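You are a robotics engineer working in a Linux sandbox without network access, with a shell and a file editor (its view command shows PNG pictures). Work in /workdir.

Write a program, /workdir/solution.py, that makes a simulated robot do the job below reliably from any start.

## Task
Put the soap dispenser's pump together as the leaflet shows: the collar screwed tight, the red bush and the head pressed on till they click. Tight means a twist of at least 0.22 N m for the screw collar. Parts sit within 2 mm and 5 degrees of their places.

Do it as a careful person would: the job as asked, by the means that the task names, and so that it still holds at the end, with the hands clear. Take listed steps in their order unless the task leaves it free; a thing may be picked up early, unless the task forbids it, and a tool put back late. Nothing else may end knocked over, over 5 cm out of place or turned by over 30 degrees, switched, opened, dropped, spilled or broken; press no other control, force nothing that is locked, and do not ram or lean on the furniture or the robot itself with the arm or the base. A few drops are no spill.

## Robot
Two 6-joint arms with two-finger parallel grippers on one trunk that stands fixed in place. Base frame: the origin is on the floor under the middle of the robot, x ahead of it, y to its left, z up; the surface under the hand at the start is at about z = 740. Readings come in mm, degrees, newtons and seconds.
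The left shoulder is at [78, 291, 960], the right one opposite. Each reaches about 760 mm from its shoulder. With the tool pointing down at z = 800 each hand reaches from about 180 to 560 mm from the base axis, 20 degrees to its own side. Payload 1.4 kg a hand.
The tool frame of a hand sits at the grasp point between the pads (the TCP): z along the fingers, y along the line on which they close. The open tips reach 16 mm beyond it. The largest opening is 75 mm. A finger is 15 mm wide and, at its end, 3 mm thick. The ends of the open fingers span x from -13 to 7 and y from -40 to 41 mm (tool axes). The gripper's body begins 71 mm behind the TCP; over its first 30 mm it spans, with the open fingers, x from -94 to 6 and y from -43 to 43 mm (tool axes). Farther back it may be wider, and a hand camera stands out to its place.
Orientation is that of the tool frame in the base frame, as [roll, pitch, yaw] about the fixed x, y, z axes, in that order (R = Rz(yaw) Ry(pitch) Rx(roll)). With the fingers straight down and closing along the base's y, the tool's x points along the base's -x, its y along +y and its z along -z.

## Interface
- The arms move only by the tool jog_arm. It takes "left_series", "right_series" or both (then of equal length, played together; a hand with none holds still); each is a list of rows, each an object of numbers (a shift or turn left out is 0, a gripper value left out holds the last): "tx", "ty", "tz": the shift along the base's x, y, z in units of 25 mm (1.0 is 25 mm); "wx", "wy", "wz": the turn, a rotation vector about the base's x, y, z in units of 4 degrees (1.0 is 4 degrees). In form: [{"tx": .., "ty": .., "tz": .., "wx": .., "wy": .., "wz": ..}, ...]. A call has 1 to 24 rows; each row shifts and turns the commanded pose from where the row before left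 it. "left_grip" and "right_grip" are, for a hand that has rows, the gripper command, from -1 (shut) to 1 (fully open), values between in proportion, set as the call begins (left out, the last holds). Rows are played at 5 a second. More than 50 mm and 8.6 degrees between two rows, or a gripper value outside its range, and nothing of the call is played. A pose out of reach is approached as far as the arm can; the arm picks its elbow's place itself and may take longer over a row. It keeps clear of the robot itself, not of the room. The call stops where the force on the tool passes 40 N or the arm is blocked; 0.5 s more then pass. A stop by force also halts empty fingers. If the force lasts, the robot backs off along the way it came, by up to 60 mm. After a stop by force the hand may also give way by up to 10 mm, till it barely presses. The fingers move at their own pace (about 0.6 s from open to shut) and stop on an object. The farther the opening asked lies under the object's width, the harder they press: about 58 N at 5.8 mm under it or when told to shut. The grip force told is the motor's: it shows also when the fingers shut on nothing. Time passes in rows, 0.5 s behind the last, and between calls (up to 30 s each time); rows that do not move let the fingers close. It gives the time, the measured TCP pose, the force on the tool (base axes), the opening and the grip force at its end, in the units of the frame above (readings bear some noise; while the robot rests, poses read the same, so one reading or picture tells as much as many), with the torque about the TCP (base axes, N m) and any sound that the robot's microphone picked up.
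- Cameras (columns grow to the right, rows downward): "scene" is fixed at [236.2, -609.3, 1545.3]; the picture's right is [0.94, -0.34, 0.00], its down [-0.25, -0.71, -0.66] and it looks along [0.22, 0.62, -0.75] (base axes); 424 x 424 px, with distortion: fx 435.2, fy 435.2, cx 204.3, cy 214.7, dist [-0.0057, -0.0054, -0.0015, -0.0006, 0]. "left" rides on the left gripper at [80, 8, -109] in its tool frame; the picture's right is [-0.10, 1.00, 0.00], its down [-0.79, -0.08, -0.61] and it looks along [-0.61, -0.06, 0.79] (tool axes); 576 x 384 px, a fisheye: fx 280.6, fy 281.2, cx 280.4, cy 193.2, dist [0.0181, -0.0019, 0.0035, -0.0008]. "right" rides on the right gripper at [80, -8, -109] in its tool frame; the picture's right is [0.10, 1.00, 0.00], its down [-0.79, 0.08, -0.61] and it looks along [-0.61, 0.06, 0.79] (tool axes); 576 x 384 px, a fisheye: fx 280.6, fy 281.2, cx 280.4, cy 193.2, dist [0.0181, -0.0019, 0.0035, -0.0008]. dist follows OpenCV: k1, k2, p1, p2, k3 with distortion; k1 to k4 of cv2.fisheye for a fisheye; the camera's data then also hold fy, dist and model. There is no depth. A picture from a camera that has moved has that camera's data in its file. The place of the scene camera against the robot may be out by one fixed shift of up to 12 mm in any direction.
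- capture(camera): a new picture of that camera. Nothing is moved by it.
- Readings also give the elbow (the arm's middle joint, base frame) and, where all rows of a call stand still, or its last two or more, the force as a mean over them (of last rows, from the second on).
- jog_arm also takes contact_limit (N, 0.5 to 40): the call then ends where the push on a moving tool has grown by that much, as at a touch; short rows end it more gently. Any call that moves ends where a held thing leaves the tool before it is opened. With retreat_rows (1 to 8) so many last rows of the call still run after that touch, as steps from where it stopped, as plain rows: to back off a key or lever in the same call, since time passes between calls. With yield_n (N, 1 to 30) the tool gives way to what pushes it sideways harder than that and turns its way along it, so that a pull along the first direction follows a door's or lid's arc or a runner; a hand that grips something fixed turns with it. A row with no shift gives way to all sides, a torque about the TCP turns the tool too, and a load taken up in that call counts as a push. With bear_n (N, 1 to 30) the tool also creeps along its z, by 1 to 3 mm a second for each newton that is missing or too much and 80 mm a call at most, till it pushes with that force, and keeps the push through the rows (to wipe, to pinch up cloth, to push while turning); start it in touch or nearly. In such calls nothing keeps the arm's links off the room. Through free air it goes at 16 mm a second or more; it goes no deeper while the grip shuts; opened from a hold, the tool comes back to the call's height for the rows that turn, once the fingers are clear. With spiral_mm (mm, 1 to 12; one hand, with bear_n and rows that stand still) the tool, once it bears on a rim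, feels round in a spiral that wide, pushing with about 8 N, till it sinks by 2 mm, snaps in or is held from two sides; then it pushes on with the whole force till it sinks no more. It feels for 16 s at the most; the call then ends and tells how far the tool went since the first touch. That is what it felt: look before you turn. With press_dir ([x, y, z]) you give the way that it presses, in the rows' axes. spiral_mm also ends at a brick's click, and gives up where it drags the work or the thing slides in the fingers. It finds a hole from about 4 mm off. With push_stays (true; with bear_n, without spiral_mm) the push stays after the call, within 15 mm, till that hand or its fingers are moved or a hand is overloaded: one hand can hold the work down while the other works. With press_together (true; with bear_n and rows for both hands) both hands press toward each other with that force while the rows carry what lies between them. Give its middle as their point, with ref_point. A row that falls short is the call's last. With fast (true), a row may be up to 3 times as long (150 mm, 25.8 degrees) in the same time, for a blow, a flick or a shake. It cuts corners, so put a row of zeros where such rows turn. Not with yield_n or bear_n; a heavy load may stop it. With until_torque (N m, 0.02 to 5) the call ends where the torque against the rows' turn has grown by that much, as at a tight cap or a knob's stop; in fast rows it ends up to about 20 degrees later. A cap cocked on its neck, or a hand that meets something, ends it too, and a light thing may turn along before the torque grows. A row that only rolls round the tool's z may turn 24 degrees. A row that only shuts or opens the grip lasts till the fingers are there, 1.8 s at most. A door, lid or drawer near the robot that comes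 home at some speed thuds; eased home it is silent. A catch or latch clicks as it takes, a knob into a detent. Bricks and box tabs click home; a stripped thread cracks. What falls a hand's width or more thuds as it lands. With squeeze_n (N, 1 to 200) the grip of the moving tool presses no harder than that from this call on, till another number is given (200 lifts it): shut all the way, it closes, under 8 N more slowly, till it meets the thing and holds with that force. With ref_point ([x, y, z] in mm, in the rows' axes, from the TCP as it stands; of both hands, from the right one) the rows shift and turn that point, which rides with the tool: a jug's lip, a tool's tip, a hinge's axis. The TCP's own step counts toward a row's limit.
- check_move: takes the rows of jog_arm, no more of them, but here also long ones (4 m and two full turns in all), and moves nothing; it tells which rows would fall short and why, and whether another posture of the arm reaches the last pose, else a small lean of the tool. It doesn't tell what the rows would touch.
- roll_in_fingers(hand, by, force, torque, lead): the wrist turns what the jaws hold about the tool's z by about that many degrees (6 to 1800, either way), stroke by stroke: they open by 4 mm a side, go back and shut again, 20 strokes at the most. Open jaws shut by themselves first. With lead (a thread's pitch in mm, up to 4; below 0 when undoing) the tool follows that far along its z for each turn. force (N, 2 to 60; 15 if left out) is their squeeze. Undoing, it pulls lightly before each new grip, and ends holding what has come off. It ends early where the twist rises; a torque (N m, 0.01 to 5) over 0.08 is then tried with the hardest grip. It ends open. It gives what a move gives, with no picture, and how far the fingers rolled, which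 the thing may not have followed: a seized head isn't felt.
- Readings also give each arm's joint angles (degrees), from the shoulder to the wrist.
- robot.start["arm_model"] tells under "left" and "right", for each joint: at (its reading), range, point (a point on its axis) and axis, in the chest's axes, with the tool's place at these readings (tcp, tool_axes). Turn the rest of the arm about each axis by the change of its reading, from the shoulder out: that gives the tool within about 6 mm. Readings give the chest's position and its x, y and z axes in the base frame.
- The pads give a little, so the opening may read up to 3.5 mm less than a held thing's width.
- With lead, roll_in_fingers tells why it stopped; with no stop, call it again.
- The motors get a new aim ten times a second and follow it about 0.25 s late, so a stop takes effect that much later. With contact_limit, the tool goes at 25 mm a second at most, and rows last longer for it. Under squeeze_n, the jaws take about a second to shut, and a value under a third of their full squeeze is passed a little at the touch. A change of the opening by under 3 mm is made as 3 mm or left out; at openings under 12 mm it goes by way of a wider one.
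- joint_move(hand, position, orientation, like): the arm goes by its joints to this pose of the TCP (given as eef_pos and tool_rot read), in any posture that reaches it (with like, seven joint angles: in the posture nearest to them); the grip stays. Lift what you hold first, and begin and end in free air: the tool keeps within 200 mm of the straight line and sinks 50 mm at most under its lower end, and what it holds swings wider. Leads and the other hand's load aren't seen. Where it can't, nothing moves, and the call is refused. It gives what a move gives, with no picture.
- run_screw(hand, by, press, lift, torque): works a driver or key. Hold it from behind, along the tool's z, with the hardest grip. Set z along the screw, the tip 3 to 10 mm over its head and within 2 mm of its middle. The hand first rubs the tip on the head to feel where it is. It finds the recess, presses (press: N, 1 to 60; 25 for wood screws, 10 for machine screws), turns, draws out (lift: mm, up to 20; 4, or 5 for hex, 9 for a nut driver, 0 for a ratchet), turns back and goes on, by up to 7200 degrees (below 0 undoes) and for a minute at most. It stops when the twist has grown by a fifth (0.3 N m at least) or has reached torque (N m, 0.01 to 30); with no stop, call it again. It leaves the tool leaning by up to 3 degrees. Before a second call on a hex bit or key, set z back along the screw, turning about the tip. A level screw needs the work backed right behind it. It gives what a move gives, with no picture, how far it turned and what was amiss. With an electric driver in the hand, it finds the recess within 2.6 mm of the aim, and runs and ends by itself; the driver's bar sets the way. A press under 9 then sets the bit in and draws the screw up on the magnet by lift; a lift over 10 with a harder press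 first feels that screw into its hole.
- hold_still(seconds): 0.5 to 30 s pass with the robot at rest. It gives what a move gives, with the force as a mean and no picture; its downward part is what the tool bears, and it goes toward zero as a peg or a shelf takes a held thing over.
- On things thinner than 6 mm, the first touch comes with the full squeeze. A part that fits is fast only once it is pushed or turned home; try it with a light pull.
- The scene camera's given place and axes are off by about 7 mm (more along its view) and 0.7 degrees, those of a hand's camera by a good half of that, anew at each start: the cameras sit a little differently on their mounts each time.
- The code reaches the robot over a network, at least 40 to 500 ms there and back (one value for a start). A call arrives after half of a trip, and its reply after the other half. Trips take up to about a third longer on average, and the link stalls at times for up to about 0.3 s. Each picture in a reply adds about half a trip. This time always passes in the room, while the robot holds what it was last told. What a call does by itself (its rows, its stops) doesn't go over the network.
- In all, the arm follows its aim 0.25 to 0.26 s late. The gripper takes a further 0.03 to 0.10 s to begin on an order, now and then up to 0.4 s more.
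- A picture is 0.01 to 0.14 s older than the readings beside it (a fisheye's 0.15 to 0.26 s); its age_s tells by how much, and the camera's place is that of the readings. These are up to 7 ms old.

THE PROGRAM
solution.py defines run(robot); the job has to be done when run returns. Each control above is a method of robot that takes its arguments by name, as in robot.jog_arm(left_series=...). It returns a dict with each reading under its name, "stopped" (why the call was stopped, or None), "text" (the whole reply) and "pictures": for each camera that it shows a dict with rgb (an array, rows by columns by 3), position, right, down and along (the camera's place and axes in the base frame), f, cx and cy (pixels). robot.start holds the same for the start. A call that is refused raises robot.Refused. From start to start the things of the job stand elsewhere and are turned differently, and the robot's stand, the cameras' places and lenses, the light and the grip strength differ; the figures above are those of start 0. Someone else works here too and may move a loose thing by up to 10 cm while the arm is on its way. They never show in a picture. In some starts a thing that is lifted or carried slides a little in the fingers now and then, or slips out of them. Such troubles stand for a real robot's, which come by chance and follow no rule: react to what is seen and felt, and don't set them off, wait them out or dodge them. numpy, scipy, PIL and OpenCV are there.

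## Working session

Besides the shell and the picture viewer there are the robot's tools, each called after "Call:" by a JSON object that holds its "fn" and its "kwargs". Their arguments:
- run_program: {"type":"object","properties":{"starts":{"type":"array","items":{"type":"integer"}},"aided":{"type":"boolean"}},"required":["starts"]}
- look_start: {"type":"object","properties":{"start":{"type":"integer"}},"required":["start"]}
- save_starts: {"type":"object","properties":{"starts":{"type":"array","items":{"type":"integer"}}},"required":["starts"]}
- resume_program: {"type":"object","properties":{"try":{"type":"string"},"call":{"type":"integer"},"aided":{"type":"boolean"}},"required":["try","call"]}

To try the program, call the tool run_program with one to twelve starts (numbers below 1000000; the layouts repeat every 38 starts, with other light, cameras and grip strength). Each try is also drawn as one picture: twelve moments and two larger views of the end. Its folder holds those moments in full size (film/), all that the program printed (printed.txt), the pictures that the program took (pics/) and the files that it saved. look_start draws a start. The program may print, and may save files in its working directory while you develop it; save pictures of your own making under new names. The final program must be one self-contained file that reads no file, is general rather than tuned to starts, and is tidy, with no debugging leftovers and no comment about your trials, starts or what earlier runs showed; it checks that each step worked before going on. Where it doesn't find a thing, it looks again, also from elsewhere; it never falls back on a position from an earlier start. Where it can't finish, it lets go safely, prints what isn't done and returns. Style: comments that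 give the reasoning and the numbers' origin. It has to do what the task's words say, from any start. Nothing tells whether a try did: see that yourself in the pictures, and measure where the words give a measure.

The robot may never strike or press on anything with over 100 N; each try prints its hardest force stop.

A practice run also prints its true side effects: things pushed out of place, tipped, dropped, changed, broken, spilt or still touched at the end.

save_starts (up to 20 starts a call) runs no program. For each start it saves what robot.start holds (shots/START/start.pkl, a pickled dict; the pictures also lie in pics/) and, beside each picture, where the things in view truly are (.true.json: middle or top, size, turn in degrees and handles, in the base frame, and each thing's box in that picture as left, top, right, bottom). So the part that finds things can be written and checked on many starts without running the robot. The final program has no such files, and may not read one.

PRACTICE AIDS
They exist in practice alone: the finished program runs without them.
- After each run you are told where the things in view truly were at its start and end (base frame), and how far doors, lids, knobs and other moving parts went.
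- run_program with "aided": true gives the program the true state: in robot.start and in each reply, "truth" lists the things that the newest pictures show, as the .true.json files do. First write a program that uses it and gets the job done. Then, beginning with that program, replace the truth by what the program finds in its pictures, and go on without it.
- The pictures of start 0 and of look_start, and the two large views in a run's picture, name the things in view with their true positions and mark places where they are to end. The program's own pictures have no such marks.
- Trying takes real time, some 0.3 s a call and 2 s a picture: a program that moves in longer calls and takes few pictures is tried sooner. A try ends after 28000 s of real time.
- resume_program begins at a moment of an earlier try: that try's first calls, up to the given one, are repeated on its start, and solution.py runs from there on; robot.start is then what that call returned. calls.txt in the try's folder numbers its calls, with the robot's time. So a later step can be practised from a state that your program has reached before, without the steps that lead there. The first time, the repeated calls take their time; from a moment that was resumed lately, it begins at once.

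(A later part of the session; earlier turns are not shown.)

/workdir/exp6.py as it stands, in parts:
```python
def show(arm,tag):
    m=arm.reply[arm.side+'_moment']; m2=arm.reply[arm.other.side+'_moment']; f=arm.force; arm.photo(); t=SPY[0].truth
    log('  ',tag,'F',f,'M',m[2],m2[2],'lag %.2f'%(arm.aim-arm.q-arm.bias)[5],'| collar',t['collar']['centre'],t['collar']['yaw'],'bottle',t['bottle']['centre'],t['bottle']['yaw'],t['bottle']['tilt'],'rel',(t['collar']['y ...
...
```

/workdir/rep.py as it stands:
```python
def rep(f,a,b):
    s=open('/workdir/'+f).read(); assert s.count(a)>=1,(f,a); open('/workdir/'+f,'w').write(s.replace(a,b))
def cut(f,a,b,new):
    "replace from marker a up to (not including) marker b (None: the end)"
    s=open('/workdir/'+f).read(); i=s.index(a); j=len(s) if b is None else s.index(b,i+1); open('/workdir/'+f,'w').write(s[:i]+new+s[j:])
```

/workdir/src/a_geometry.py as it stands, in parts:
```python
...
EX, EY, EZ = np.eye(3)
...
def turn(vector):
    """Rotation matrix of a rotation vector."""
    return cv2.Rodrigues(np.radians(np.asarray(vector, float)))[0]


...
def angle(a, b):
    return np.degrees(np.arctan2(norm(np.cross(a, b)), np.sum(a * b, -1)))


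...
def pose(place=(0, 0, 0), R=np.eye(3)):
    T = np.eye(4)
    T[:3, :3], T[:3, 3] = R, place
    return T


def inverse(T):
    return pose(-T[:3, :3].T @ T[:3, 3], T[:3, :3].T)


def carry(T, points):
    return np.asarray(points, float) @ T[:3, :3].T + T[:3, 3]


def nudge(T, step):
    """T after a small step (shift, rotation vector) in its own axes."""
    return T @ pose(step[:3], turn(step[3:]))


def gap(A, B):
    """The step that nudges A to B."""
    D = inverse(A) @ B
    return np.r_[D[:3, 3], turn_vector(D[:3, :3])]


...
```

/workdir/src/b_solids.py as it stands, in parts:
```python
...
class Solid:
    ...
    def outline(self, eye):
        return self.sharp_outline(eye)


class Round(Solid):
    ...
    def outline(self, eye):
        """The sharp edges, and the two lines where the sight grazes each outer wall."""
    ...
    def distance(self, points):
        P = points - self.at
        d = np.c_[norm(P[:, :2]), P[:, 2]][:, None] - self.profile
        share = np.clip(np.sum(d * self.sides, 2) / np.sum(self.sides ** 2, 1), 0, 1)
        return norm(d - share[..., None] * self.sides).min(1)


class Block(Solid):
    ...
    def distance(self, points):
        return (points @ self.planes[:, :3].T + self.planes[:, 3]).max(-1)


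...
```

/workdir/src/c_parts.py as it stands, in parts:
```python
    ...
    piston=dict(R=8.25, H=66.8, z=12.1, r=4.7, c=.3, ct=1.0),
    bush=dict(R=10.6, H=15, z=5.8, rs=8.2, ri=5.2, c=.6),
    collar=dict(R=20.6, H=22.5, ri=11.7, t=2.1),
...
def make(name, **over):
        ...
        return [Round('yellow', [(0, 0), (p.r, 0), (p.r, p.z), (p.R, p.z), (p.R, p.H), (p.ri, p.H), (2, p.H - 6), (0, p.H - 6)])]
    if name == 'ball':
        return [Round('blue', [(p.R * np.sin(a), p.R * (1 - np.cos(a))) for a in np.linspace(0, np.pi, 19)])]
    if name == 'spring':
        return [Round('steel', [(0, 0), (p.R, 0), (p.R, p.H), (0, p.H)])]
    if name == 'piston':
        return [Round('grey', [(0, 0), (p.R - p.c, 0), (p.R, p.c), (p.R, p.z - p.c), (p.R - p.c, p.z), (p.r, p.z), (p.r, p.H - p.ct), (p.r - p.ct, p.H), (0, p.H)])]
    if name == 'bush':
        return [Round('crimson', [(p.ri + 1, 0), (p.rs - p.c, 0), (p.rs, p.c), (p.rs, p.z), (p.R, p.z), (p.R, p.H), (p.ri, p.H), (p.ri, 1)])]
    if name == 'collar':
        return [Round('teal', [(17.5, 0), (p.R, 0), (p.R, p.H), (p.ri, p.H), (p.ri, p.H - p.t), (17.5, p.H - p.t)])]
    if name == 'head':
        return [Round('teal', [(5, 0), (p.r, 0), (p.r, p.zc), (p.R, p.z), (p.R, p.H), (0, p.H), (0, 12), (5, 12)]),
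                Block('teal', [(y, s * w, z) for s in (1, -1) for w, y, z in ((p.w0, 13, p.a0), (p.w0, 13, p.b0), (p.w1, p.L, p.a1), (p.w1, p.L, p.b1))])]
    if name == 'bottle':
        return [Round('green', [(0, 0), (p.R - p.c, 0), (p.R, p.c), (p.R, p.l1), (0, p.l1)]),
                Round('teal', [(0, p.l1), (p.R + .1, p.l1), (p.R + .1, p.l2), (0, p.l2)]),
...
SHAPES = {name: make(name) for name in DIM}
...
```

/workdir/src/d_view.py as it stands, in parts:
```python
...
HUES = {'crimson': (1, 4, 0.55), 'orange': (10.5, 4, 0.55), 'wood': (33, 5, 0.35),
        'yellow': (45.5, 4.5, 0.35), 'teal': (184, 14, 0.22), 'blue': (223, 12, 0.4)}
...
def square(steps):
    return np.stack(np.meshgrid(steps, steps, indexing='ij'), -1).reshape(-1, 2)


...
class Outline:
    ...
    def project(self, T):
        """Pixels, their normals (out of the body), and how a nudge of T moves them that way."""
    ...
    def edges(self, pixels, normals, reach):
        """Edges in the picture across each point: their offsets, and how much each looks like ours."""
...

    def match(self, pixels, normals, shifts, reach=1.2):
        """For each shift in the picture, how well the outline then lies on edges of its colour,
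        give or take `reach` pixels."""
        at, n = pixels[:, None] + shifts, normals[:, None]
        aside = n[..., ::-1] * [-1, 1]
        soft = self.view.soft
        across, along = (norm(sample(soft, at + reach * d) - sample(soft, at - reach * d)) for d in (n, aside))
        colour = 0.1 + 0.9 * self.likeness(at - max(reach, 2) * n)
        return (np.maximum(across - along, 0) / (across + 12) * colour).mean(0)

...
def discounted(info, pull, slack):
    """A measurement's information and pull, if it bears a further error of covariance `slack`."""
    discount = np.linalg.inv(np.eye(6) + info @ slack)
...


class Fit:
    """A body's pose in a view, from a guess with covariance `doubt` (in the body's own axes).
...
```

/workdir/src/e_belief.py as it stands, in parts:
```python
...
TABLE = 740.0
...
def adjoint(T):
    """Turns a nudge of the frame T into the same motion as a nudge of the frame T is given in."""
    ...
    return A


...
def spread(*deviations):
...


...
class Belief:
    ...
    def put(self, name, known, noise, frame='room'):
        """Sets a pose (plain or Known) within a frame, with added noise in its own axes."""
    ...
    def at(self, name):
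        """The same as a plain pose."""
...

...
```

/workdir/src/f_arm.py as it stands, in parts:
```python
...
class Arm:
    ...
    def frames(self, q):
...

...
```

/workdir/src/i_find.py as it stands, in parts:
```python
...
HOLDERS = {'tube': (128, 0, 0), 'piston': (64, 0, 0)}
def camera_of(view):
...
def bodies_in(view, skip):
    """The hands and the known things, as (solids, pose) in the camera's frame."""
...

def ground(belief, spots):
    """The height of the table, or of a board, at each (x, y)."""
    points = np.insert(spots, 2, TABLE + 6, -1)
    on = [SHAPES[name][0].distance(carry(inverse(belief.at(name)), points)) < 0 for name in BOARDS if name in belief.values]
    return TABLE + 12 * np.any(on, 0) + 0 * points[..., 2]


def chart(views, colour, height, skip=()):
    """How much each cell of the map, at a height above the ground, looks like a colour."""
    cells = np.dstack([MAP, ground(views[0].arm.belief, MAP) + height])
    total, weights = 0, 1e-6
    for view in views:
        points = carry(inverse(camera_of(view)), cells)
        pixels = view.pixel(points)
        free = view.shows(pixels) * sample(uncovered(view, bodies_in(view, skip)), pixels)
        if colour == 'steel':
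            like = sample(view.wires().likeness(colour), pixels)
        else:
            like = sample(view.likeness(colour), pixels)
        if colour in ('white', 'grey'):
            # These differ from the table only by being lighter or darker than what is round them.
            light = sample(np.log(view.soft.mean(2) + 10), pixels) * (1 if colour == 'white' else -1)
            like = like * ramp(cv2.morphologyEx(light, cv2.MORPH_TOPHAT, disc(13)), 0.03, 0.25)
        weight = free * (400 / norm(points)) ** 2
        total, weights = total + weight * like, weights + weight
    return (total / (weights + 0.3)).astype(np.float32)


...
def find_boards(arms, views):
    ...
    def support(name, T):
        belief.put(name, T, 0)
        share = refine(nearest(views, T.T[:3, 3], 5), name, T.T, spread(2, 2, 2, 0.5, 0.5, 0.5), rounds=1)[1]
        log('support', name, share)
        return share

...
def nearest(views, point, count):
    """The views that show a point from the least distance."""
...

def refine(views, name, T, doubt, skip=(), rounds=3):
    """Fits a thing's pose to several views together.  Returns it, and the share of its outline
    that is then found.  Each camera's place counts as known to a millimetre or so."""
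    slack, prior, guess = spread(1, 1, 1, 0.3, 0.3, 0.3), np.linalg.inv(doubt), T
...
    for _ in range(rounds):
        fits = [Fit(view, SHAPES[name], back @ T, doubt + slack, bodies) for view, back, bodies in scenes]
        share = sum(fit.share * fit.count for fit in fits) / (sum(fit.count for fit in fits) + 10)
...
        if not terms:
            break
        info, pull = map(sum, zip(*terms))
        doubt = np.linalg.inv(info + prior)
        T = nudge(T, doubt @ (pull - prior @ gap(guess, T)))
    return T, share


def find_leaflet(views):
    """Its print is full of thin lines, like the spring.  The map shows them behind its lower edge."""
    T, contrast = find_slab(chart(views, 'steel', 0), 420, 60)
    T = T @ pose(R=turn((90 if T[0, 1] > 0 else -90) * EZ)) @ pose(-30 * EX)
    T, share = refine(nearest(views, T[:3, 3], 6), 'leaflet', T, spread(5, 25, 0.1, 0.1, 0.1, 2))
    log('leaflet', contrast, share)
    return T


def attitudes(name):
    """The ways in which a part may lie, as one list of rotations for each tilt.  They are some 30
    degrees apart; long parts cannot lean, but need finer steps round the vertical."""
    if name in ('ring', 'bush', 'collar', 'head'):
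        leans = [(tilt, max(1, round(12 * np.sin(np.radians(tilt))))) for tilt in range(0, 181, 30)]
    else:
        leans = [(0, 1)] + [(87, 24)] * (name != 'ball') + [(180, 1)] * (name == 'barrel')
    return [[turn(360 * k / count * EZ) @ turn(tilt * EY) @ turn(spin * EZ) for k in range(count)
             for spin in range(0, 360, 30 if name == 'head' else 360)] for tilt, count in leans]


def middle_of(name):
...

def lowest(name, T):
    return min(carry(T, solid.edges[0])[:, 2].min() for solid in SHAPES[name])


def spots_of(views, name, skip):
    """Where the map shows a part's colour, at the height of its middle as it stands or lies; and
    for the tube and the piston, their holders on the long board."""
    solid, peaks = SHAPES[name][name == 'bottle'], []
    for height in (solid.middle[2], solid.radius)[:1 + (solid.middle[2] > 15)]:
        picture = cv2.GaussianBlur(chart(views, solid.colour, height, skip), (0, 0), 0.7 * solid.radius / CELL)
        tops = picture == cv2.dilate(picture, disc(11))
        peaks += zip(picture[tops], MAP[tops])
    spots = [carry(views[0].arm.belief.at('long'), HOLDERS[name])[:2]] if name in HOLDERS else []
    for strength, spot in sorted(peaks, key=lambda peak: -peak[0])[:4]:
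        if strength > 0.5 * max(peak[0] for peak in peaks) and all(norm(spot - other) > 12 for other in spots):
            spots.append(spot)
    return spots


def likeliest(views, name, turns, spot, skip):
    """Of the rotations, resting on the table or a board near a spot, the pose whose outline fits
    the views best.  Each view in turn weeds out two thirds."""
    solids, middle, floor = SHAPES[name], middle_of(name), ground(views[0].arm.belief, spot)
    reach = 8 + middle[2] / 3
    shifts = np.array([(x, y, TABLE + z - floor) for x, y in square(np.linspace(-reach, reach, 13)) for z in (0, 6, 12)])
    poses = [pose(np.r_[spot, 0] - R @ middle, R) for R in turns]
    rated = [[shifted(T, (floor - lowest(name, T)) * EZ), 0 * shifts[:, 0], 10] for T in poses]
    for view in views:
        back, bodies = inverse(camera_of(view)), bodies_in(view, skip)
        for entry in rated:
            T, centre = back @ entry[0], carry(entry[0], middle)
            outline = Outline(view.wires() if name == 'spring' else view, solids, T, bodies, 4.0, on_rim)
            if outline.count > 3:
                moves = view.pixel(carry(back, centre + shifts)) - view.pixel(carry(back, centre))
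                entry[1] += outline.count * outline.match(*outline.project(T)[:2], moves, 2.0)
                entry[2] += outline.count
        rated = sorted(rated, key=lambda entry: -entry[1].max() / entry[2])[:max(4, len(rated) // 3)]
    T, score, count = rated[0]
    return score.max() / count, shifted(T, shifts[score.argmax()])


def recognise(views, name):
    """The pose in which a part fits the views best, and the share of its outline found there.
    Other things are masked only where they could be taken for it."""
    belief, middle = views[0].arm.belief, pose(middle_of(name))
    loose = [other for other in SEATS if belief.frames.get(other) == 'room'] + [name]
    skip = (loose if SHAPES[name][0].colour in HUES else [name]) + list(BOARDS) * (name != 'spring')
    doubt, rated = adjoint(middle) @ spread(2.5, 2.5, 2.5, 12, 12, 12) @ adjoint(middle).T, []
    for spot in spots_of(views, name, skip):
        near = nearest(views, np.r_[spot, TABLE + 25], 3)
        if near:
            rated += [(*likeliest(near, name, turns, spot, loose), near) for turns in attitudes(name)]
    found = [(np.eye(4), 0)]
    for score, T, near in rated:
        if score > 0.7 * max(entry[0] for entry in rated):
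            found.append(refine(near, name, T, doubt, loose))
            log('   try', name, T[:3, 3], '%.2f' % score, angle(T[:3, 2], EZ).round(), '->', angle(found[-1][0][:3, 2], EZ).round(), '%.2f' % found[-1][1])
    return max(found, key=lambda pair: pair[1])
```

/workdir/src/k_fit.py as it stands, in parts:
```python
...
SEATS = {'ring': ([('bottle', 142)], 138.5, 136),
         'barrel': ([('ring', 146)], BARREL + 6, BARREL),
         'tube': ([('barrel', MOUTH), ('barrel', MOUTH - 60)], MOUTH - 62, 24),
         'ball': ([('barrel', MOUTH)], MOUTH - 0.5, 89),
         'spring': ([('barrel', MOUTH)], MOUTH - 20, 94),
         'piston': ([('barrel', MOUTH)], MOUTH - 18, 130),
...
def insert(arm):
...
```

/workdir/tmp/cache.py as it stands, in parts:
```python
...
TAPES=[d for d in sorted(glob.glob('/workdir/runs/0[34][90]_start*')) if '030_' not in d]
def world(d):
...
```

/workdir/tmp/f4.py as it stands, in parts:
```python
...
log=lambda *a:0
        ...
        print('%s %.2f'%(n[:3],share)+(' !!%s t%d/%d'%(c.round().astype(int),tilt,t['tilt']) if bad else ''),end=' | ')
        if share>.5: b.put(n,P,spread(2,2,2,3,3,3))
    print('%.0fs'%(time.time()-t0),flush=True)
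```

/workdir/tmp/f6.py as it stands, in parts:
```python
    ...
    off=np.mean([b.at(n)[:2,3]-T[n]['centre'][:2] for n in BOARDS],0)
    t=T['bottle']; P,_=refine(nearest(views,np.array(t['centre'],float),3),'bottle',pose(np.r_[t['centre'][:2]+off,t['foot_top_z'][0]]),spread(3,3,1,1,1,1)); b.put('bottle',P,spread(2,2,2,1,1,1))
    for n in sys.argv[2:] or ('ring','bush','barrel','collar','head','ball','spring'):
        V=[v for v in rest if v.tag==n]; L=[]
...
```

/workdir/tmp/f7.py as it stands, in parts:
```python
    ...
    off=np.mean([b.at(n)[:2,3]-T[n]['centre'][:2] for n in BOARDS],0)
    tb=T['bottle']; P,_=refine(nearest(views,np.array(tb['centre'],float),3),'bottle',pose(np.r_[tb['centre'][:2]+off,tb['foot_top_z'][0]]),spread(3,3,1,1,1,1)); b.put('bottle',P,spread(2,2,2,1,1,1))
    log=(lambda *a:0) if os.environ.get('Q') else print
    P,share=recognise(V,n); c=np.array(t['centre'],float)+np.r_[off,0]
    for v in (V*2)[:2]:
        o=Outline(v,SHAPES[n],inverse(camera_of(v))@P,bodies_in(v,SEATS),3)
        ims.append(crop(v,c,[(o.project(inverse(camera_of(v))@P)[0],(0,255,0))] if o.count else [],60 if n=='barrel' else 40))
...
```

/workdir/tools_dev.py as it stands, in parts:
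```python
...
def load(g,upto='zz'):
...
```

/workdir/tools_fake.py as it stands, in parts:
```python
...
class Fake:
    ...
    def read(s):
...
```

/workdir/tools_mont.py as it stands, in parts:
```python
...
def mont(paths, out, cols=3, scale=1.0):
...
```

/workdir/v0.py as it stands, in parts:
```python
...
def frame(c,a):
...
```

View /workdir/tmp/m.png

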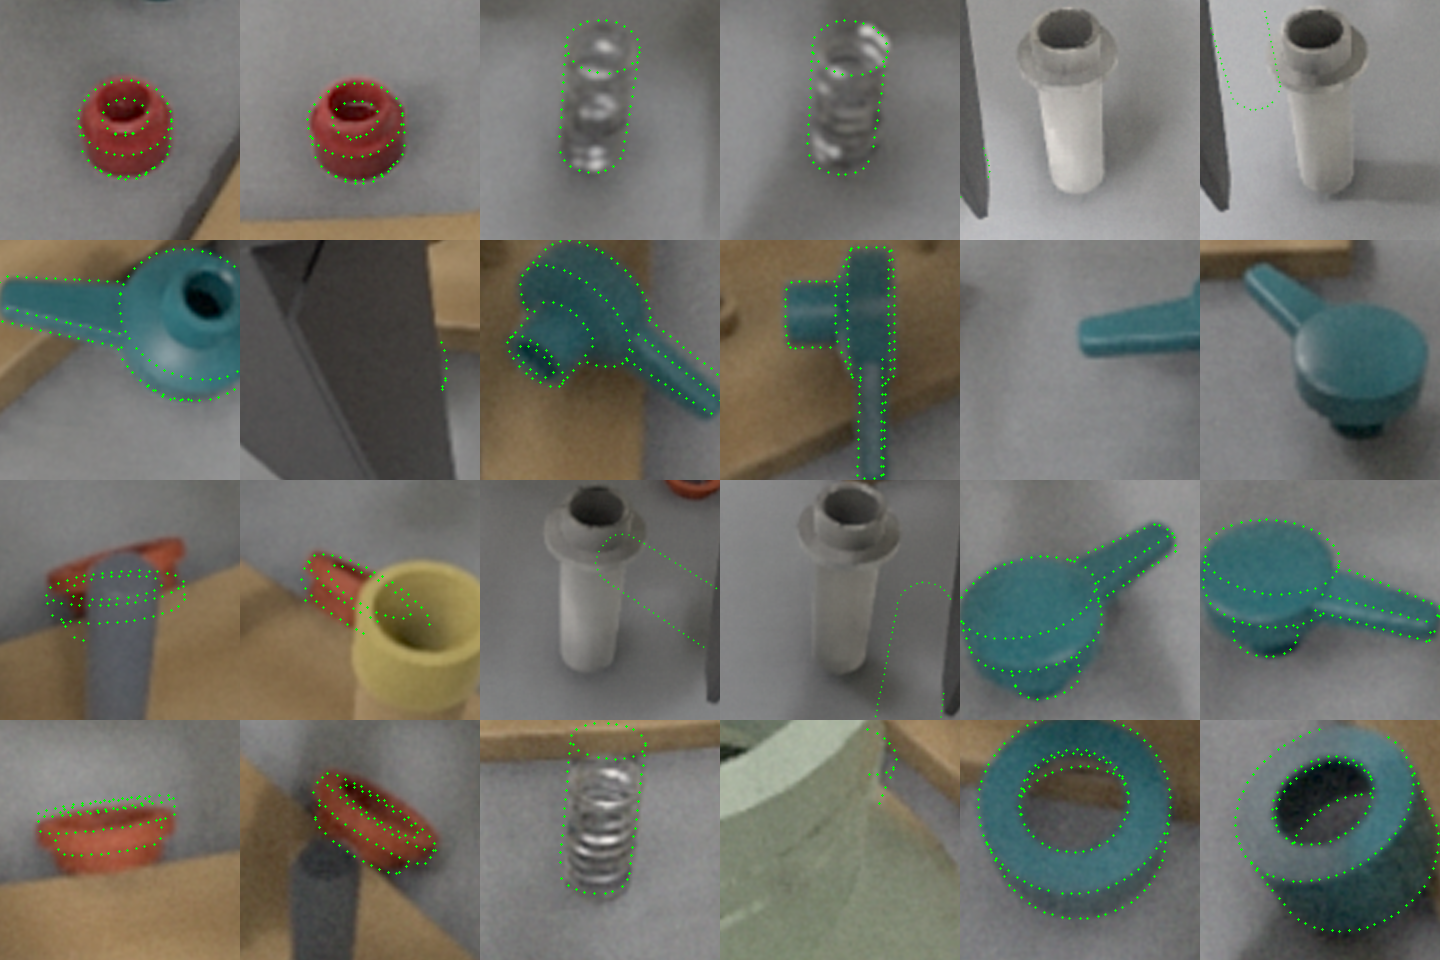

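```bash
cd /workdir; export OMP_NUM_THREADS=1; python3 - <<'E'
from rep import *
cut('src/i_find.py','def refine(','def find_leaflet(','''def lowest(name, T):
    """The lowest point of a thing, in its own frame."""
    points = np.vstack([solid.edges[0] for solid in SHAPES[name]])
    return points[np.argmin(points @ T[2, :3])]


def resting(belief, name, T):
    """As a measurement (information, pull): a thing's lowest point is on the table or a board."""
    point = lowest(name, T)
    height = carry(T, point)[2]
    floors = ground(belief, carry(T, point)[:2] + square([-4, 0, 4]), [name])
    H = np.r_[T[2, :3], np.radians(np.cross(point, T[2, :3]))] / 0.5
    return np.outer(H, H), H * (floors[np.abs(floors - height).argmin()] - height) / 0.5


def refine(views, name, T, doubt, skip=(), rounds=3):
    """Fits a resting thing's pose to several views together.  Returns it, and the share of its
    outline that is then found.  Each camera's place counts as known to a millimetre or so."""
    slack, prior, guess = spread(1, 1, 1, 0.3, 0.3, 0.3), np.linalg.inv(doubt), T
    scenes = [(view, inverse(camera_of(view)), bodies_in(view, [name, *skip])) for view in views]
    for _ in range(rounds):
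        fits = [Fit(view, SHAPES[name], back @ T, doubt + slack, bodies) for view, back, bodies in scenes]
        share = sum(fit.share * fit.count for fit in fits) / (sum(fit.count for fit in fits) + 10)
        terms = [discounted(fit.info, fit.pull, slack) for fit in fits if fit.share > 0.45]
        if not terms:
            break
        info, pull = map(sum, zip(resting(views[0].arm.belief, name, T), *terms))
        doubt = np.linalg.inv(info + prior)
        T = nudge(T, doubt @ (pull - prior @ gap(guess, T)))
    return T, share


''')
rep('src/i_find.py','''def lowest(name, T):
    return min(carry(T, solid.edges[0])[:, 2].min() for solid in SHAPES[name])


''','')
rep('src/i_find.py','(floor - lowest(name, T)) * EZ','(floor - carry(T, lowest(name, T))[2]) * EZ')
cut('src/i_find.py','def ground(','def chart(','''def ground(belief, spots, skip=()):
    """The height of the table, or of a board, at each (x, y)."""
    points = np.insert(spots, 2, TABLE + 6, -1)
    on = [SHAPES[name][0].distance(carry(inverse(belief.at(name)), points)) < 0
          for name in BOARDS if name in belief.values and name not in skip]
    return TABLE + 12 * np.any(on, 0) + 0 * points[..., 2]


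''')
rep('src/i_find.py','''    for the tube and the piston, their holders on the long board."""
    solid, peaks = SHAPES[name][name == 'bottle'], []''','''    where it was before, or else its holder on the long board."""
    belief, solid, peaks = views[0].arm.belief, SHAPES[name][name == 'bottle'], []''')
rep('src/i_find.py','''    spots = [carry(views[0].arm.belief.at('long'), HOLDERS[name])[:2]] if name in HOLDERS else []
''','''    spots = ([carry(belief.at(name), middle_of(name))[:2]] if name in belief.values else
             [carry(belief.at('long'), HOLDERS[name])[:2]] if name in HOLDERS else [])
''')
cut('src/i_find.py','def recognise(',None,'''def recognise(views, name):
    """The pose in which a part fits the views best, and the share of its outline found there.
    The map masks other things only where they could be taken for it; and a loose part of its own
    colour may have been taken for it before."""
    belief, middle, colour = views[0].arm.belief, adjoint(pose(middle_of(name))), SHAPES[name][0].colour
    loose = [other for other in SEATS if belief.frames.get(other) == 'room'] + [name]
    alike = [other for other in loose if SHAPES[other][0].colour == colour]
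    rated, found = [], [(np.eye(4), 0)]
    for spot in spots_of(views, name, (loose if colour in HUES else alike) + list(BOARDS) * (name != 'spring')):
        near = nearest(views, np.r_[spot, TABLE + 25], 3)
        if near:
            rated += [(*likeliest(near, name, turns, spot, alike), near) for turns in attitudes(name)]
    for score, T, near in rated:
        if score > 0.7 * max(entry[0] for entry in rated):
            lean = 1 if abs(T[2, 2]) > 0.99 else 12
            found.append(refine(near, name, T, middle @ spread(2.5, 2.5, 2.5, lean, lean, 12) @ middle.T, alike))
            log('   try', name, T[:3, 3], '%.2f' % score, angle(T[:3, 2], EZ).round(), '->', angle(found[-1][0][:3, 2], EZ).round(), '%.2f' % found[-1][1])
    return max(found, key=lambda pair: pair[1])
''')
rep('tmp/f4.py',"if share>.5: b.put(n,P,spread(2,2,2,3,3,3))","if share>.5: b.put(n,P,spread(2,2,2,3,3,3))\n    pickle.dump((b.values,b.cov,b.frames),open('/workdir/tmp/all_%s.pkl'%d.split('/')[-1],'wb'))")
E
(python3 tmp/f4.py 0 > tmp/o0.txt 2>&1 &  python3 tmp/f4.py 1 > tmp/o1.txt 2>&1; wait); cat tmp/o0.txt tmp/o1.txt | sed 's/  */ /g; s/ | / /g'
```

```text
9_start0 bot 1.00 bar 0.90 col 0.95 hea 0.92 rin 0.93 bus 0.89 !![-3 0 0] t0/180 bal 0.78 tub 0.90 pis 0.82 spr 1.15 39s
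_start10 bot 0.98 bar 0.94 col 0.93 hea 0.91 rin 0.88 bus 0.91 bal 0.77 tub 0.84 pis 0.77 spr 1.31 39s
_start12 bot 0.99 bar 0.93 col 0.93 hea 0.89 rin 0.93 bus 0.91 bal 0.00 !![-587 -320 -740] t0/0 tub 0.85 pis 0.85 spr 1.53 35s
_start14 bot 0.96 bar 0.94 col 0.95 hea 0.92 rin 0.85 bus 0.89 !![-2 0 0] t0/180 bal 0.76 tub 0.89 pis 0.77 spr 1.13 27s
_start21 bot 0.99 bar 0.87 col 0.91 hea 0.84 rin 0.78 bus 0.89 bal 0.75 tub 0.77 pis 0.77 spr 1.27 29s
9_start3 bot 0.97 bar 0.95 col 0.87 hea 0.91 rin 0.90 bus 0.86 !![-3 1 3] t86/180 bal 0.78 tub 0.82 pis 0.81 spr 1.04 27s
_start15 bot 0.99 bar 0.94 col 0.92 hea 0.93 rin 0.88 !![0 0 6] t38/0 bus 0.92 bal 0.76 tub 0.79 pis 0.81 spr 1.60 29s
_start26 bot 1.01 bar 0.94 col 0.82 hea 0.89 rin 0.92 bus 0.90 bal 0.79 tub 0.91 pis 0.74 spr 1.42 35s
_start32 bot 0.97 bar 0.92 col 0.93 hea 0.93 rin 0.92 bus 0.87 bal 0.78 tub 0.82 pis 0.77 spr 1.21 35s
_start39 bot 0.93 bar 0.95 col 0.95 hea 0.89 rin 0.93 bus 0.88 bal 0.76 tub 0.79 pis 0.80 spr 1.58 33s
_start52 bot 0.91 bar 0.80 col 0.93 hea 0.90 rin 0.85 bus 0.83 !![-3 0 0] t0/180 bal 0.76 tub 0.84 pis 0.77 spr 1.13 37s
0_start7 bot 0.99 bar 0.91 col 0.88 hea 0.93 rin 0.91 bus 0.91 !![ 0 -3 3] t22/0 bal 0.77 tub 0.87 pis 0.82 spr 1.36 41s
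9_start1 bot 1.00 bar 0.94 col 0.96 hea 0.91 rin 0.92 bus 0.88 bal 0.79 tub 0.85 pis 0.88 spr 1.65 36s
_start11 bot 1.04 bar 0.88 col 0.96 hea 0.87 rin 0.94 bus 0.87 bal 0.74 tub 0.87 pis 0.86 spr 1.57 40s
_start13 bot 0.97 bar 0.94 col 0.90 hea 0.92 !![ 0 -1 2] t25/0 rin 0.92 bus 0.87 bal 0.77 tub 0.89 pis 0.80 spr 1.31 35s
_start19 bot 0.98 bar 0.94 col 0.94 hea 0.94 rin 0.90 bus 0.92 bal 0.77 tub 0.90 pis 0.82 spr 1.04 33s
_start22 bot 0.99 bar 0.90 col 0.93 hea 0.90 rin 0.83 bus 0.91 bal 0.69 tub 0.89 pis 0.80 spr 1.51 29s
9_start6 bot 0.98 bar 0.87 col 0.95 hea 0.92 rin 0.89 bus 0.88 bal 0.76 tub 0.90 pis 0.82 spr 1.17 35s
0_start2 bot 1.01 bar 0.91 col 0.95 hea 0.90 rin 0.93 bus 0.89 bal 0.79 tub 0.87 pis 0.84 spr 1.59 30s
_start29 bot 1.02 bar 0.92 col 0.94 hea 0.93 rin 0.85 bus 0.90 bal 0.77 tub 0.90 pis 0.83 spr 1.40 36s
_start33 bot 0.98 bar 0.95 col 0.95 hea 0.93 rin 0.92 bus 0.90 bal 0.79 tub 0.90 pis 0.82 spr 1.64 34s
0_start5 bot 0.96 bar 0.85 !![ 2 -1 -11] t2/0 col 0.93 hea 0.90 rin 0.93 bus 0.89 !![ 0 -3 2] t19/0 bal 0.78 tub 0.87 pis 0.82 spr 1.44 33s
_start60 bot 1.00 bar 0.94 col 0.94 hea 0.93 rin 0.79 bus 0.92 bal 0.71 tub 0.91 pis 0.81 spr 1.49 38s
0_start9 bot 0.98 bar 0.91 col 0.95 hea 0.93 rin 0.92 bus 0.83 !![1 0 3] t68/0 bal 0.77 tub 0.88 pis 0.76 spr 1.11 37s
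```

```bash
cd /workdir; export OMP_NUM_THREADS=1; python3 - <<'E'
from rep import *
cut('tmp/f6.py',"    t=T['bottle']; P,_","    for n in sys.argv[2:]","    b.values,b.cov,b.frames=pickle.load(open('/workdir/tmp/all_%s.pkl'%d.split('/')[-1],'rb'))\n")
cut('tmp/f7.py',"    tb=T['bottle']; P,_","    log=(lambda","    b.values,b.cov,b.frames=pickle.load(open('/workdir/tmp/all_%s.pkl'%d.split('/')[-1],'rb'))\n")
rep('tmp/f7.py','bodies_in(v,SEATS)','bodies_in(v,[n])')
E
(python3 tmp/f6.py 0 > tmp/o0.txt 2>&1 &  python3 tmp/f6.py 1 > tmp/o1.txt 2>&1; wait); cat tmp/o0.txt tmp/o1.txt | sed 's/  */ /g; s/ | / /g; s/0\.\([0-9][0-9]\)/\1/g; s,/00,,g'
```

```text
9_start0 rin 96/58 bus 81 bar 93 col 87/65 hea 94/71 bal 72 spr 1.30 19s
_start10 rin 87/55 bus 94/71 bar 93/65 col 82/52 hea 94/51 bal 72 spr 1.14 18s
_start12 rin 95/60 bus 90/70 bar 96/53 col 93 hea 88/79 bal 62 spr 1.39 31s
_start14 0s
_start21 rin 92/67 bus 91/79 bar 82/47 col 85/60 hea 87/72 bal 72 spr 1.19 25s
9_start3 rin 95/61 bus 89/88 !![-4 1 0] t1/180 bar 93/75 col 77/69 hea 93/70 bal 72 spr 1.28 20s
_start15 rin 92/59 bus 94/64 bar 95/66 col 81/51 hea 93/76 bal 73 spr 1.06/74 20s
_start26 rin 94/60 bus 93/71 bar 91/64 col 78/42 hea 71/61 !![0 0 1] t22/0 bal 60 !![ 12 -2 -12] t0/0 spr 1.21 22s
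_start32 rin 96/58 bus 93/75 bar 96 col 91/71 hea 93/63 bal 71 spr 96 18s
_start39 rin 96/56 bus 71/71 !![ 4 0 -2] t3/90 bar 93 col 89/62 hea 92 bal 72 spr 1.27 14s
_start52 0s
0_start7 rin 89/54 bus 92/73 bar 85 col 69/60 hea 91/86 !![-3 -5 8] t32/180 bal 71 spr 1.29 23s
9_start1 bus 88/63 bar 90/55 4s
_start11 rin 96/68 bus 90/70 bar 90 col 93/69 hea 61/52 !![ 2 0 17] t88/90 bal 72 spr 1.44 14s
_start13 rin 94/63 bus 89/77 bar 93/73 col 86/62 hea 92/80 bal 72 spr 1.27/65 17s
_start19 rin 92/63 bus 94/76 bar 94/72 col 92/64 hea 67/67 !![ 213 -259 0] t178/0 bal 72 spr 94 !![ 7 1 -11] t0/0 34s
_start22 0s
9_start6 rin 95/58 bus 85/72 bar 92/52 col 90/70 hea 90 bal 72 spr 1.31 28s
0_start2 rin 95/60 bus 92/77 bar 92 col 93/62 hea 94/59 bal 72 spr 1.00/76 23s
_start29 rin 34/28 !![-4 -8 5] t107/44 bus 91/73 bar 86 col 88/61 hea 93/63 bal 72 spr 1.40 20s
_start33 rin 94/65 bus 92/76 bar 94/65 col 93/62 hea 93/65 bal 72 spr 1.24 26s
0_start5 rin 96/56 bus 92/74 bar 84 !![ 4 0 -10] t1/0 col 84/62 hea 90/77 bal 71 spr 1.46 17s
_start60 bus 93/82 bar 96/63 spr 1.33 6s
0_start9 rin 91/51 bus 87/73 bar 84 col 93/61 hea 72/70 !![-3 0 0] t18/0 bal 55 !![ 10 -4 -12] t0/0 spr 1.27 25s
```

```bash
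cd /workdir; export OMP_NUM_THREADS=1; python3 tmp/f7.py 3:bush 39:bush 5:barrel 19:spring 26:head 9:ball | cut -c1-90; cat >> tmp/f7.py <<'E'
E
cat > tmp/f8.py <<'E'
exec(open('/workdir/tmp/cache.py').read())
ims=[]
for s in ('3','0'):
    d=[d for d in TAPES if d.endswith('start'+s)][0]; n='bush'
    robot,b,arms,views,rest,T=world(d); V=[v for v in rest if v.tag==n]; b.values,b.cov,b.frames=pickle.load(open('/workdir/tmp/all_%s.pkl'%d.split('/')[-1],'rb'))
    m=adjoint(pose(middle_of(n)))
    for turns in attitudes(n)[::6]:
        sc,P=likeliest(V,n,turns,carry(b.at(n),middle_of(n))[:2],[n]); P,share=refine(V,n,P,m@spread(2.5,2.5,2.5,1,1,12)@m.T); print(sc,share)
        for v in V:
            f=Fit(v,SHAPES[n],inverse(camera_of(v))@P,spread(1,1,1,.3,.3,.3)); u=f.outline.project(f.T)[0]
            ims.append(show(v,[(u[f.found>.5],(0,255,0)),(u[f.found<=.5],(255,255,255))],300,crop=6))
mont(ims,'/workdir/tmp/m2.png',4,1)
E
python3 tmp/f8.py
```

```text
3:bush [579.0, 62.0, 747.0] 180 [579.0, 62.0, 747.0]
   try bush [570.56  64.73 740.  ] 0.42 0.0 -> 2.0 0.89
   try bush [572.31  64.73 755.  ] 0.58 180.0 -> 179.0 0.88
39:bush [603.0, 91.0, 750.0] 90 [603.0, 91.0, 750.0]
   try bush [600.74  87.69 740.  ] 0.29 0.0 -> 4.0 0.71
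   try bush [602.74  87.69 743.8 ] 0.31 30.0 -> 25.0 0.69
   try bush [607.23  87.69 746.8 ] 0.31 60.0 -> 71.0 0.70
   try bush [609.99  87.69 750.6 ] 0.29 90.0 -> 84.0 0.60
   try bush [590.74  87.69 756.68] 0.31 120.0 -> 114.0 0.71
   try bush [596.99  87.69 758.29] 0.28 150.0 -> 159.0 0.67
   try bush [598.99  87.69 761.  ] 0.32 180.0 -> 179.0 0.64
5:barrel [435.0, 273.0, 792.0] 0 [435.0, 273.0, 792.0]
   try barrel [431.77 277.26 752.  ] 0.40 0.0 -> 1.0 0.84
19:spring [492.0, -225.0, 770.0] 0 [492.0, -225.0, 770.0]
   try spring [ 493.43 -226.64  752.  ] 0.34 0.0 -> 0.0 0.92
   try spring [ 493.67 -227.33  752.  ] 0.35 0.0 -> 0.0 0.94
26:head [419.0, 156.0, 765.0] 0 [419.0, 156.0, 765.0]
   try head [403.95 150.21 752.  ] 0.31 0.0 -> 0.0 0.64
   try head [400.89 153.5  756.  ] 0.26 30.0 -> 23.0 0.71
   try head [411.26 130.05 758.93] 0.26 60.0 -> 68.0 0.61
   try head [400.67 162.31 778.02] 0.30 120.0 -> 122.0 0.45
   try head [397.82 146.18 781.17] 0.25 150.0 -> 151.0 0.51
9:ball [519.0, 100.0, 758.0] 0 [519.0, 100.0, 758.0]
   try ball [532.38  98.2  745.91] 0.38 0.0 -> 0.0 0.55
0.4165171935807827 0.8881030316376217
0.5771124009732846 0.8802327412446461
0.3720692439777095 0.88648342320669
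0.5497808976051135 0.810432383837092
```

View /workdir/tmp/m.png

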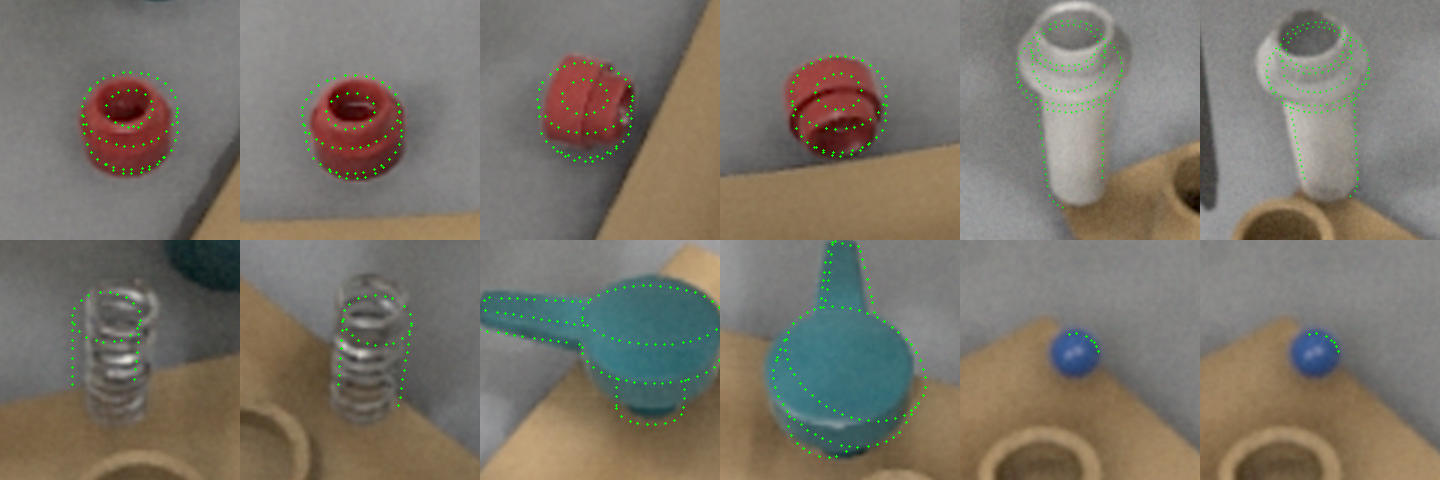

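View /workdir/tmp/m2.png

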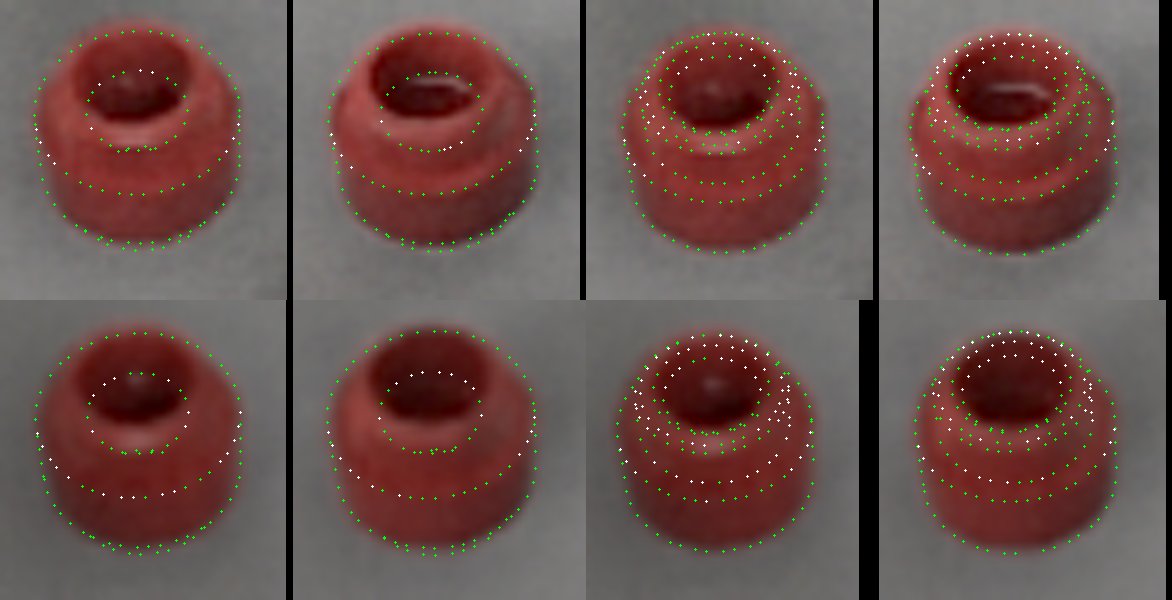

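```bash
cd /workdir; export OMP_NUM_THREADS=1; python3 - <<'E'
from rep import *
cut('src/i_find.py','def resting(','def find_leaflet(','''def floors_near(belief, name, spot):
    """The heights that a thing near a spot may rest on: it may overhang a board's edge."""
    return np.unique(ground(belief, spot + square([-12, 0, 12]), [name]))


def resting(belief, name, T):
    """As a measurement (information, pull): a thing's lowest point is on the table or a board."""
    point = lowest(name, T)
    *spot, height = carry(T, point)
    H = np.r_[T[2, :3], np.radians(np.cross(point, T[2, :3]))] / 0.5
    return np.outer(H, H), H * min(floors_near(belief, name, spot) - height, key=abs) / 0.5


def refine(views, name, T, doubt, skip=()):
    """Fits a resting thing's pose to several views together.  Each camera's place counts as known
    to a millimetre or so.  Returns the pose, the share of its outline that is found, and how
    closely the outline lies on edges of its colour."""
    slack, prior, guess = spread(1, 1, 1, 0.3, 0.3, 0.3), np.linalg.inv(doubt), T
    scenes = [(view, inverse(camera_of(view)), bodies_in(view, [name, *skip])) for view in views]
    for stage in range(4):
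        fits = [Fit(view, SHAPES[name], back @ T, doubt + slack, bodies) for view, back, bodies in scenes]
        terms = [discounted(fit.info, fit.pull, slack) for fit in fits if fit.share > 0.45]
        if not terms:
            return T, 0, 0
        info, pull = map(sum, zip(*terms, *[resting(views[0].arm.belief, name, T)] * (stage > 0)))
        doubt = np.linalg.inv(info + prior)
        T = nudge(T, doubt @ (pull - prior @ gap(guess, T)))
    count = sum(fit.count for fit in fits) + 10
    return T, *np.sum([(fit.share * fit.count, fit.closeness() * fit.count) for fit in fits if fit.count], 0) / count


''')
rep('src/i_find.py','spread(2, 2, 2, 0.5, 0.5, 0.5), rounds=1)','spread(2, 2, 2, 0.5, 0.5, 0.5))')
rep('src/i_find.py',"T, share = refine(nearest(views, T[:3, 3], 6)","T, share, _ = refine(nearest(views, T[:3, 3], 6)")
rep('src/i_find.py','''middle_of(name), ground(views[0].arm.belief, spot)
''','''middle_of(name), floors_near(views[0].arm.belief, name, spot)
''')
rep('src/i_find.py','solids, middle, floor =','solids, middle, floors =')
rep('src/i_find.py','(x, y, TABLE + z - floor) for x, y in square(np.linspace(-reach, reach, 13)) for z in (0, 6, 12)]','(x, y, z) for x, y in square(np.linspace(-reach, reach, 13)) for z in floors - floors[-1]]')
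rep('src/i_find.py','(floor - carry(T, lowest','(floors[-1] - carry(T, lowest')
rep('src/i_find.py',"[(np.eye(4), 0)]","[(np.eye(4), 0, 0)]")
rep('src/i_find.py',"'%.2f' % found[-1][1])","'%.2f' % found[-1][1], '%.2f' % found[-1][2])")
rep('src/i_find.py',"return max(found, key=lambda pair: pair[1])","return max(found, key=lambda entry: entry[1] + 2 * entry[2])[:2]")
rep('src/i_find.py',"for spin in range(0, 360, 30 if name == 'head' else 360)]","for spin in range(0, 360, 360 if name != 'head' else 24 if count > 1 else 12)]")
s=open('src/d_view.py').read()+'''
    def closeness(self):
        pixels, normals, _ = self.outline.project(self.T)
        rim = self.outline.on_rim
        return np.average(self.outline.match(pixels, normals, np.zeros((1, 2)), each=True)[:, 0], weights=0.01 + rim)
'''
open('src/d_view.py','w').write(s)
rep('src/d_view.py','shifts, reach=1.2):','shifts, reach=1.2, each=False):')
rep('src/d_view.py','''        return (np.maximum(across - along, 0) / (across + 12) * colour).mean(0)''','''        score = np.maximum(across - along, 0) / (across + 12) * colour
        return score if each else score.mean(0)''')
rep('src/c_parts.py',"[(p.ri + 1, 0), (p.rs - p.c, 0), (p.rs, p.c), (p.rs, p.z), (p.R, p.z), (p.R, p.H), (p.ri, p.H), (p.ri, 1)]","[(p.rb, 0), (p.rs - p.c, 0), (p.rs, p.zc), (p.rs, p.z), (p.R, p.z), (p.R, p.H), (p.ri, p.H), (p.ri, p.zi), (p.rb, p.zi)]")
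rep('src/c_parts.py',"ri=5.2, c=.6)","ri=5.2, c=.6, zc=2., rb=6.7, zi=9.)")
E
cat > tmp/f8.py <<'E'
exec(open('/workdir/tmp/cache.py').read())
ims=[]; data=[]; n='bush'; m=adjoint(pose(middle_of(n))); log=lambda *a:0
for s in ('3','0','39','1','10','12'):
    d=[d for d in TAPES if d.endswith('start'+s)][0]
    robot,b,arms,views,rest,T=world(d); V=[v for v in rest if v.tag==n]; b.values,b.cov,b.frames=pickle.load(open('/workdir/tmp/all_%s.pkl'%d.split('/')[-1],'rb'))
    t=T[n]['tilt']; A=attitudes(n)[t//30]; A=A if t!=90 else [turn(a*EZ)@turn(90*EY) for a in range(0,360,10)]
    sc,P=likeliest(V,n,A,carry(b.at(n),middle_of(n))[:2],[n]); l=1 if t!=90 else 8; P,share,c=refine(V,n,P,m@spread(2.5,2.5,2.5,l,l,12)@m.T); print(s,sc,share,c,angle(P[:3,2],EZ))
    for v in V:
        f=Fit(v,SHAPES[n],inverse(camera_of(v))@P,spread(1,1,1,.3,.3,.3)); u=f.outline.project(f.T)[0]; data.append((v,f.T))
        ims.append(show(v,[(u[f.found>.5],(0,255,0)),(u[f.found<=.5],(255,255,255))],300,crop=6))
mont(ims,'/workdir/tmp/m2.png',4,1)
def q(**o):
    S=make(n,**o); F=[Fit(v,S,T,spread(.5,.5,.5,.3,.3,.3)) for v,T in data]; return np.mean([f.closeness() for f in F]),np.mean([f.share for f in F])
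for k,vals in dict(rb=(6,6.4,6.8,7.1),c=(.3,.6,.9,1.3),zc=(1,2,3),z=(5,5.8,6.5),rs=(7.9,8.2,8.5,8.8),zi=(5,7,9,12),ri=(4.8,5.2,5.6)).items(): print(k,[(x,np.round(q(**{k:x}),3).tolist()) for x in vals])
E
python3 tmp/f8.py
```

```text
3 0.5752811307130858 0.844663964544902 0.601290230830847 178.05658774317754
0 0.5497219317099628 0.8095619924216345 0.6062401368113467 176.7728436936021
39 0.3655461141545522 0.8810911987545129 0.5154372674902244 84.55471381192223
1 0.3949639033781339 0.907526027591958 0.5076767414170603 84.16374690108461
10 0.5381613654651861 0.8967388480884124 0.583026888276073 0.6164934200668936
12 0.4994549993630294 0.8415105779756504 0.5578950271992567 0.27324905754724316
rb [(6, [0.589, 0.887]), (6.4, [0.588, 0.904]), (6.8, [0.576, 0.895]), (7.1, [0.577, 0.889])]
c [(0.3, [0.576, 0.892]), (0.6, [0.579, 0.899]), (0.9, [0.583, 0.902]), (1.3, [0.581, 0.904])]
zc [(1, [0.575, 0.898]), (2, [0.579, 0.899]), (3, [0.58, 0.898])]
z [(5, [0.582, 0.898]), (5.8, [0.579, 0.899]), (6.5, [0.574, 0.884])]
rs [(7.9, [0.579, 0.899]), (8.2, [0.579, 0.899]), (8.5, [0.579, 0.901]), (8.8, [0.577, 0.89])]
zi [(5, [0.585, 0.906]), (7, [0.58, 0.905]), (9, [0.579, 0.899]), (12, [0.591, 0.898])]
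ri [(4.8, [0.582, 0.906]), (5.2, [0.579, 0.899]), (5.6, [0.574, 0.891])]
```

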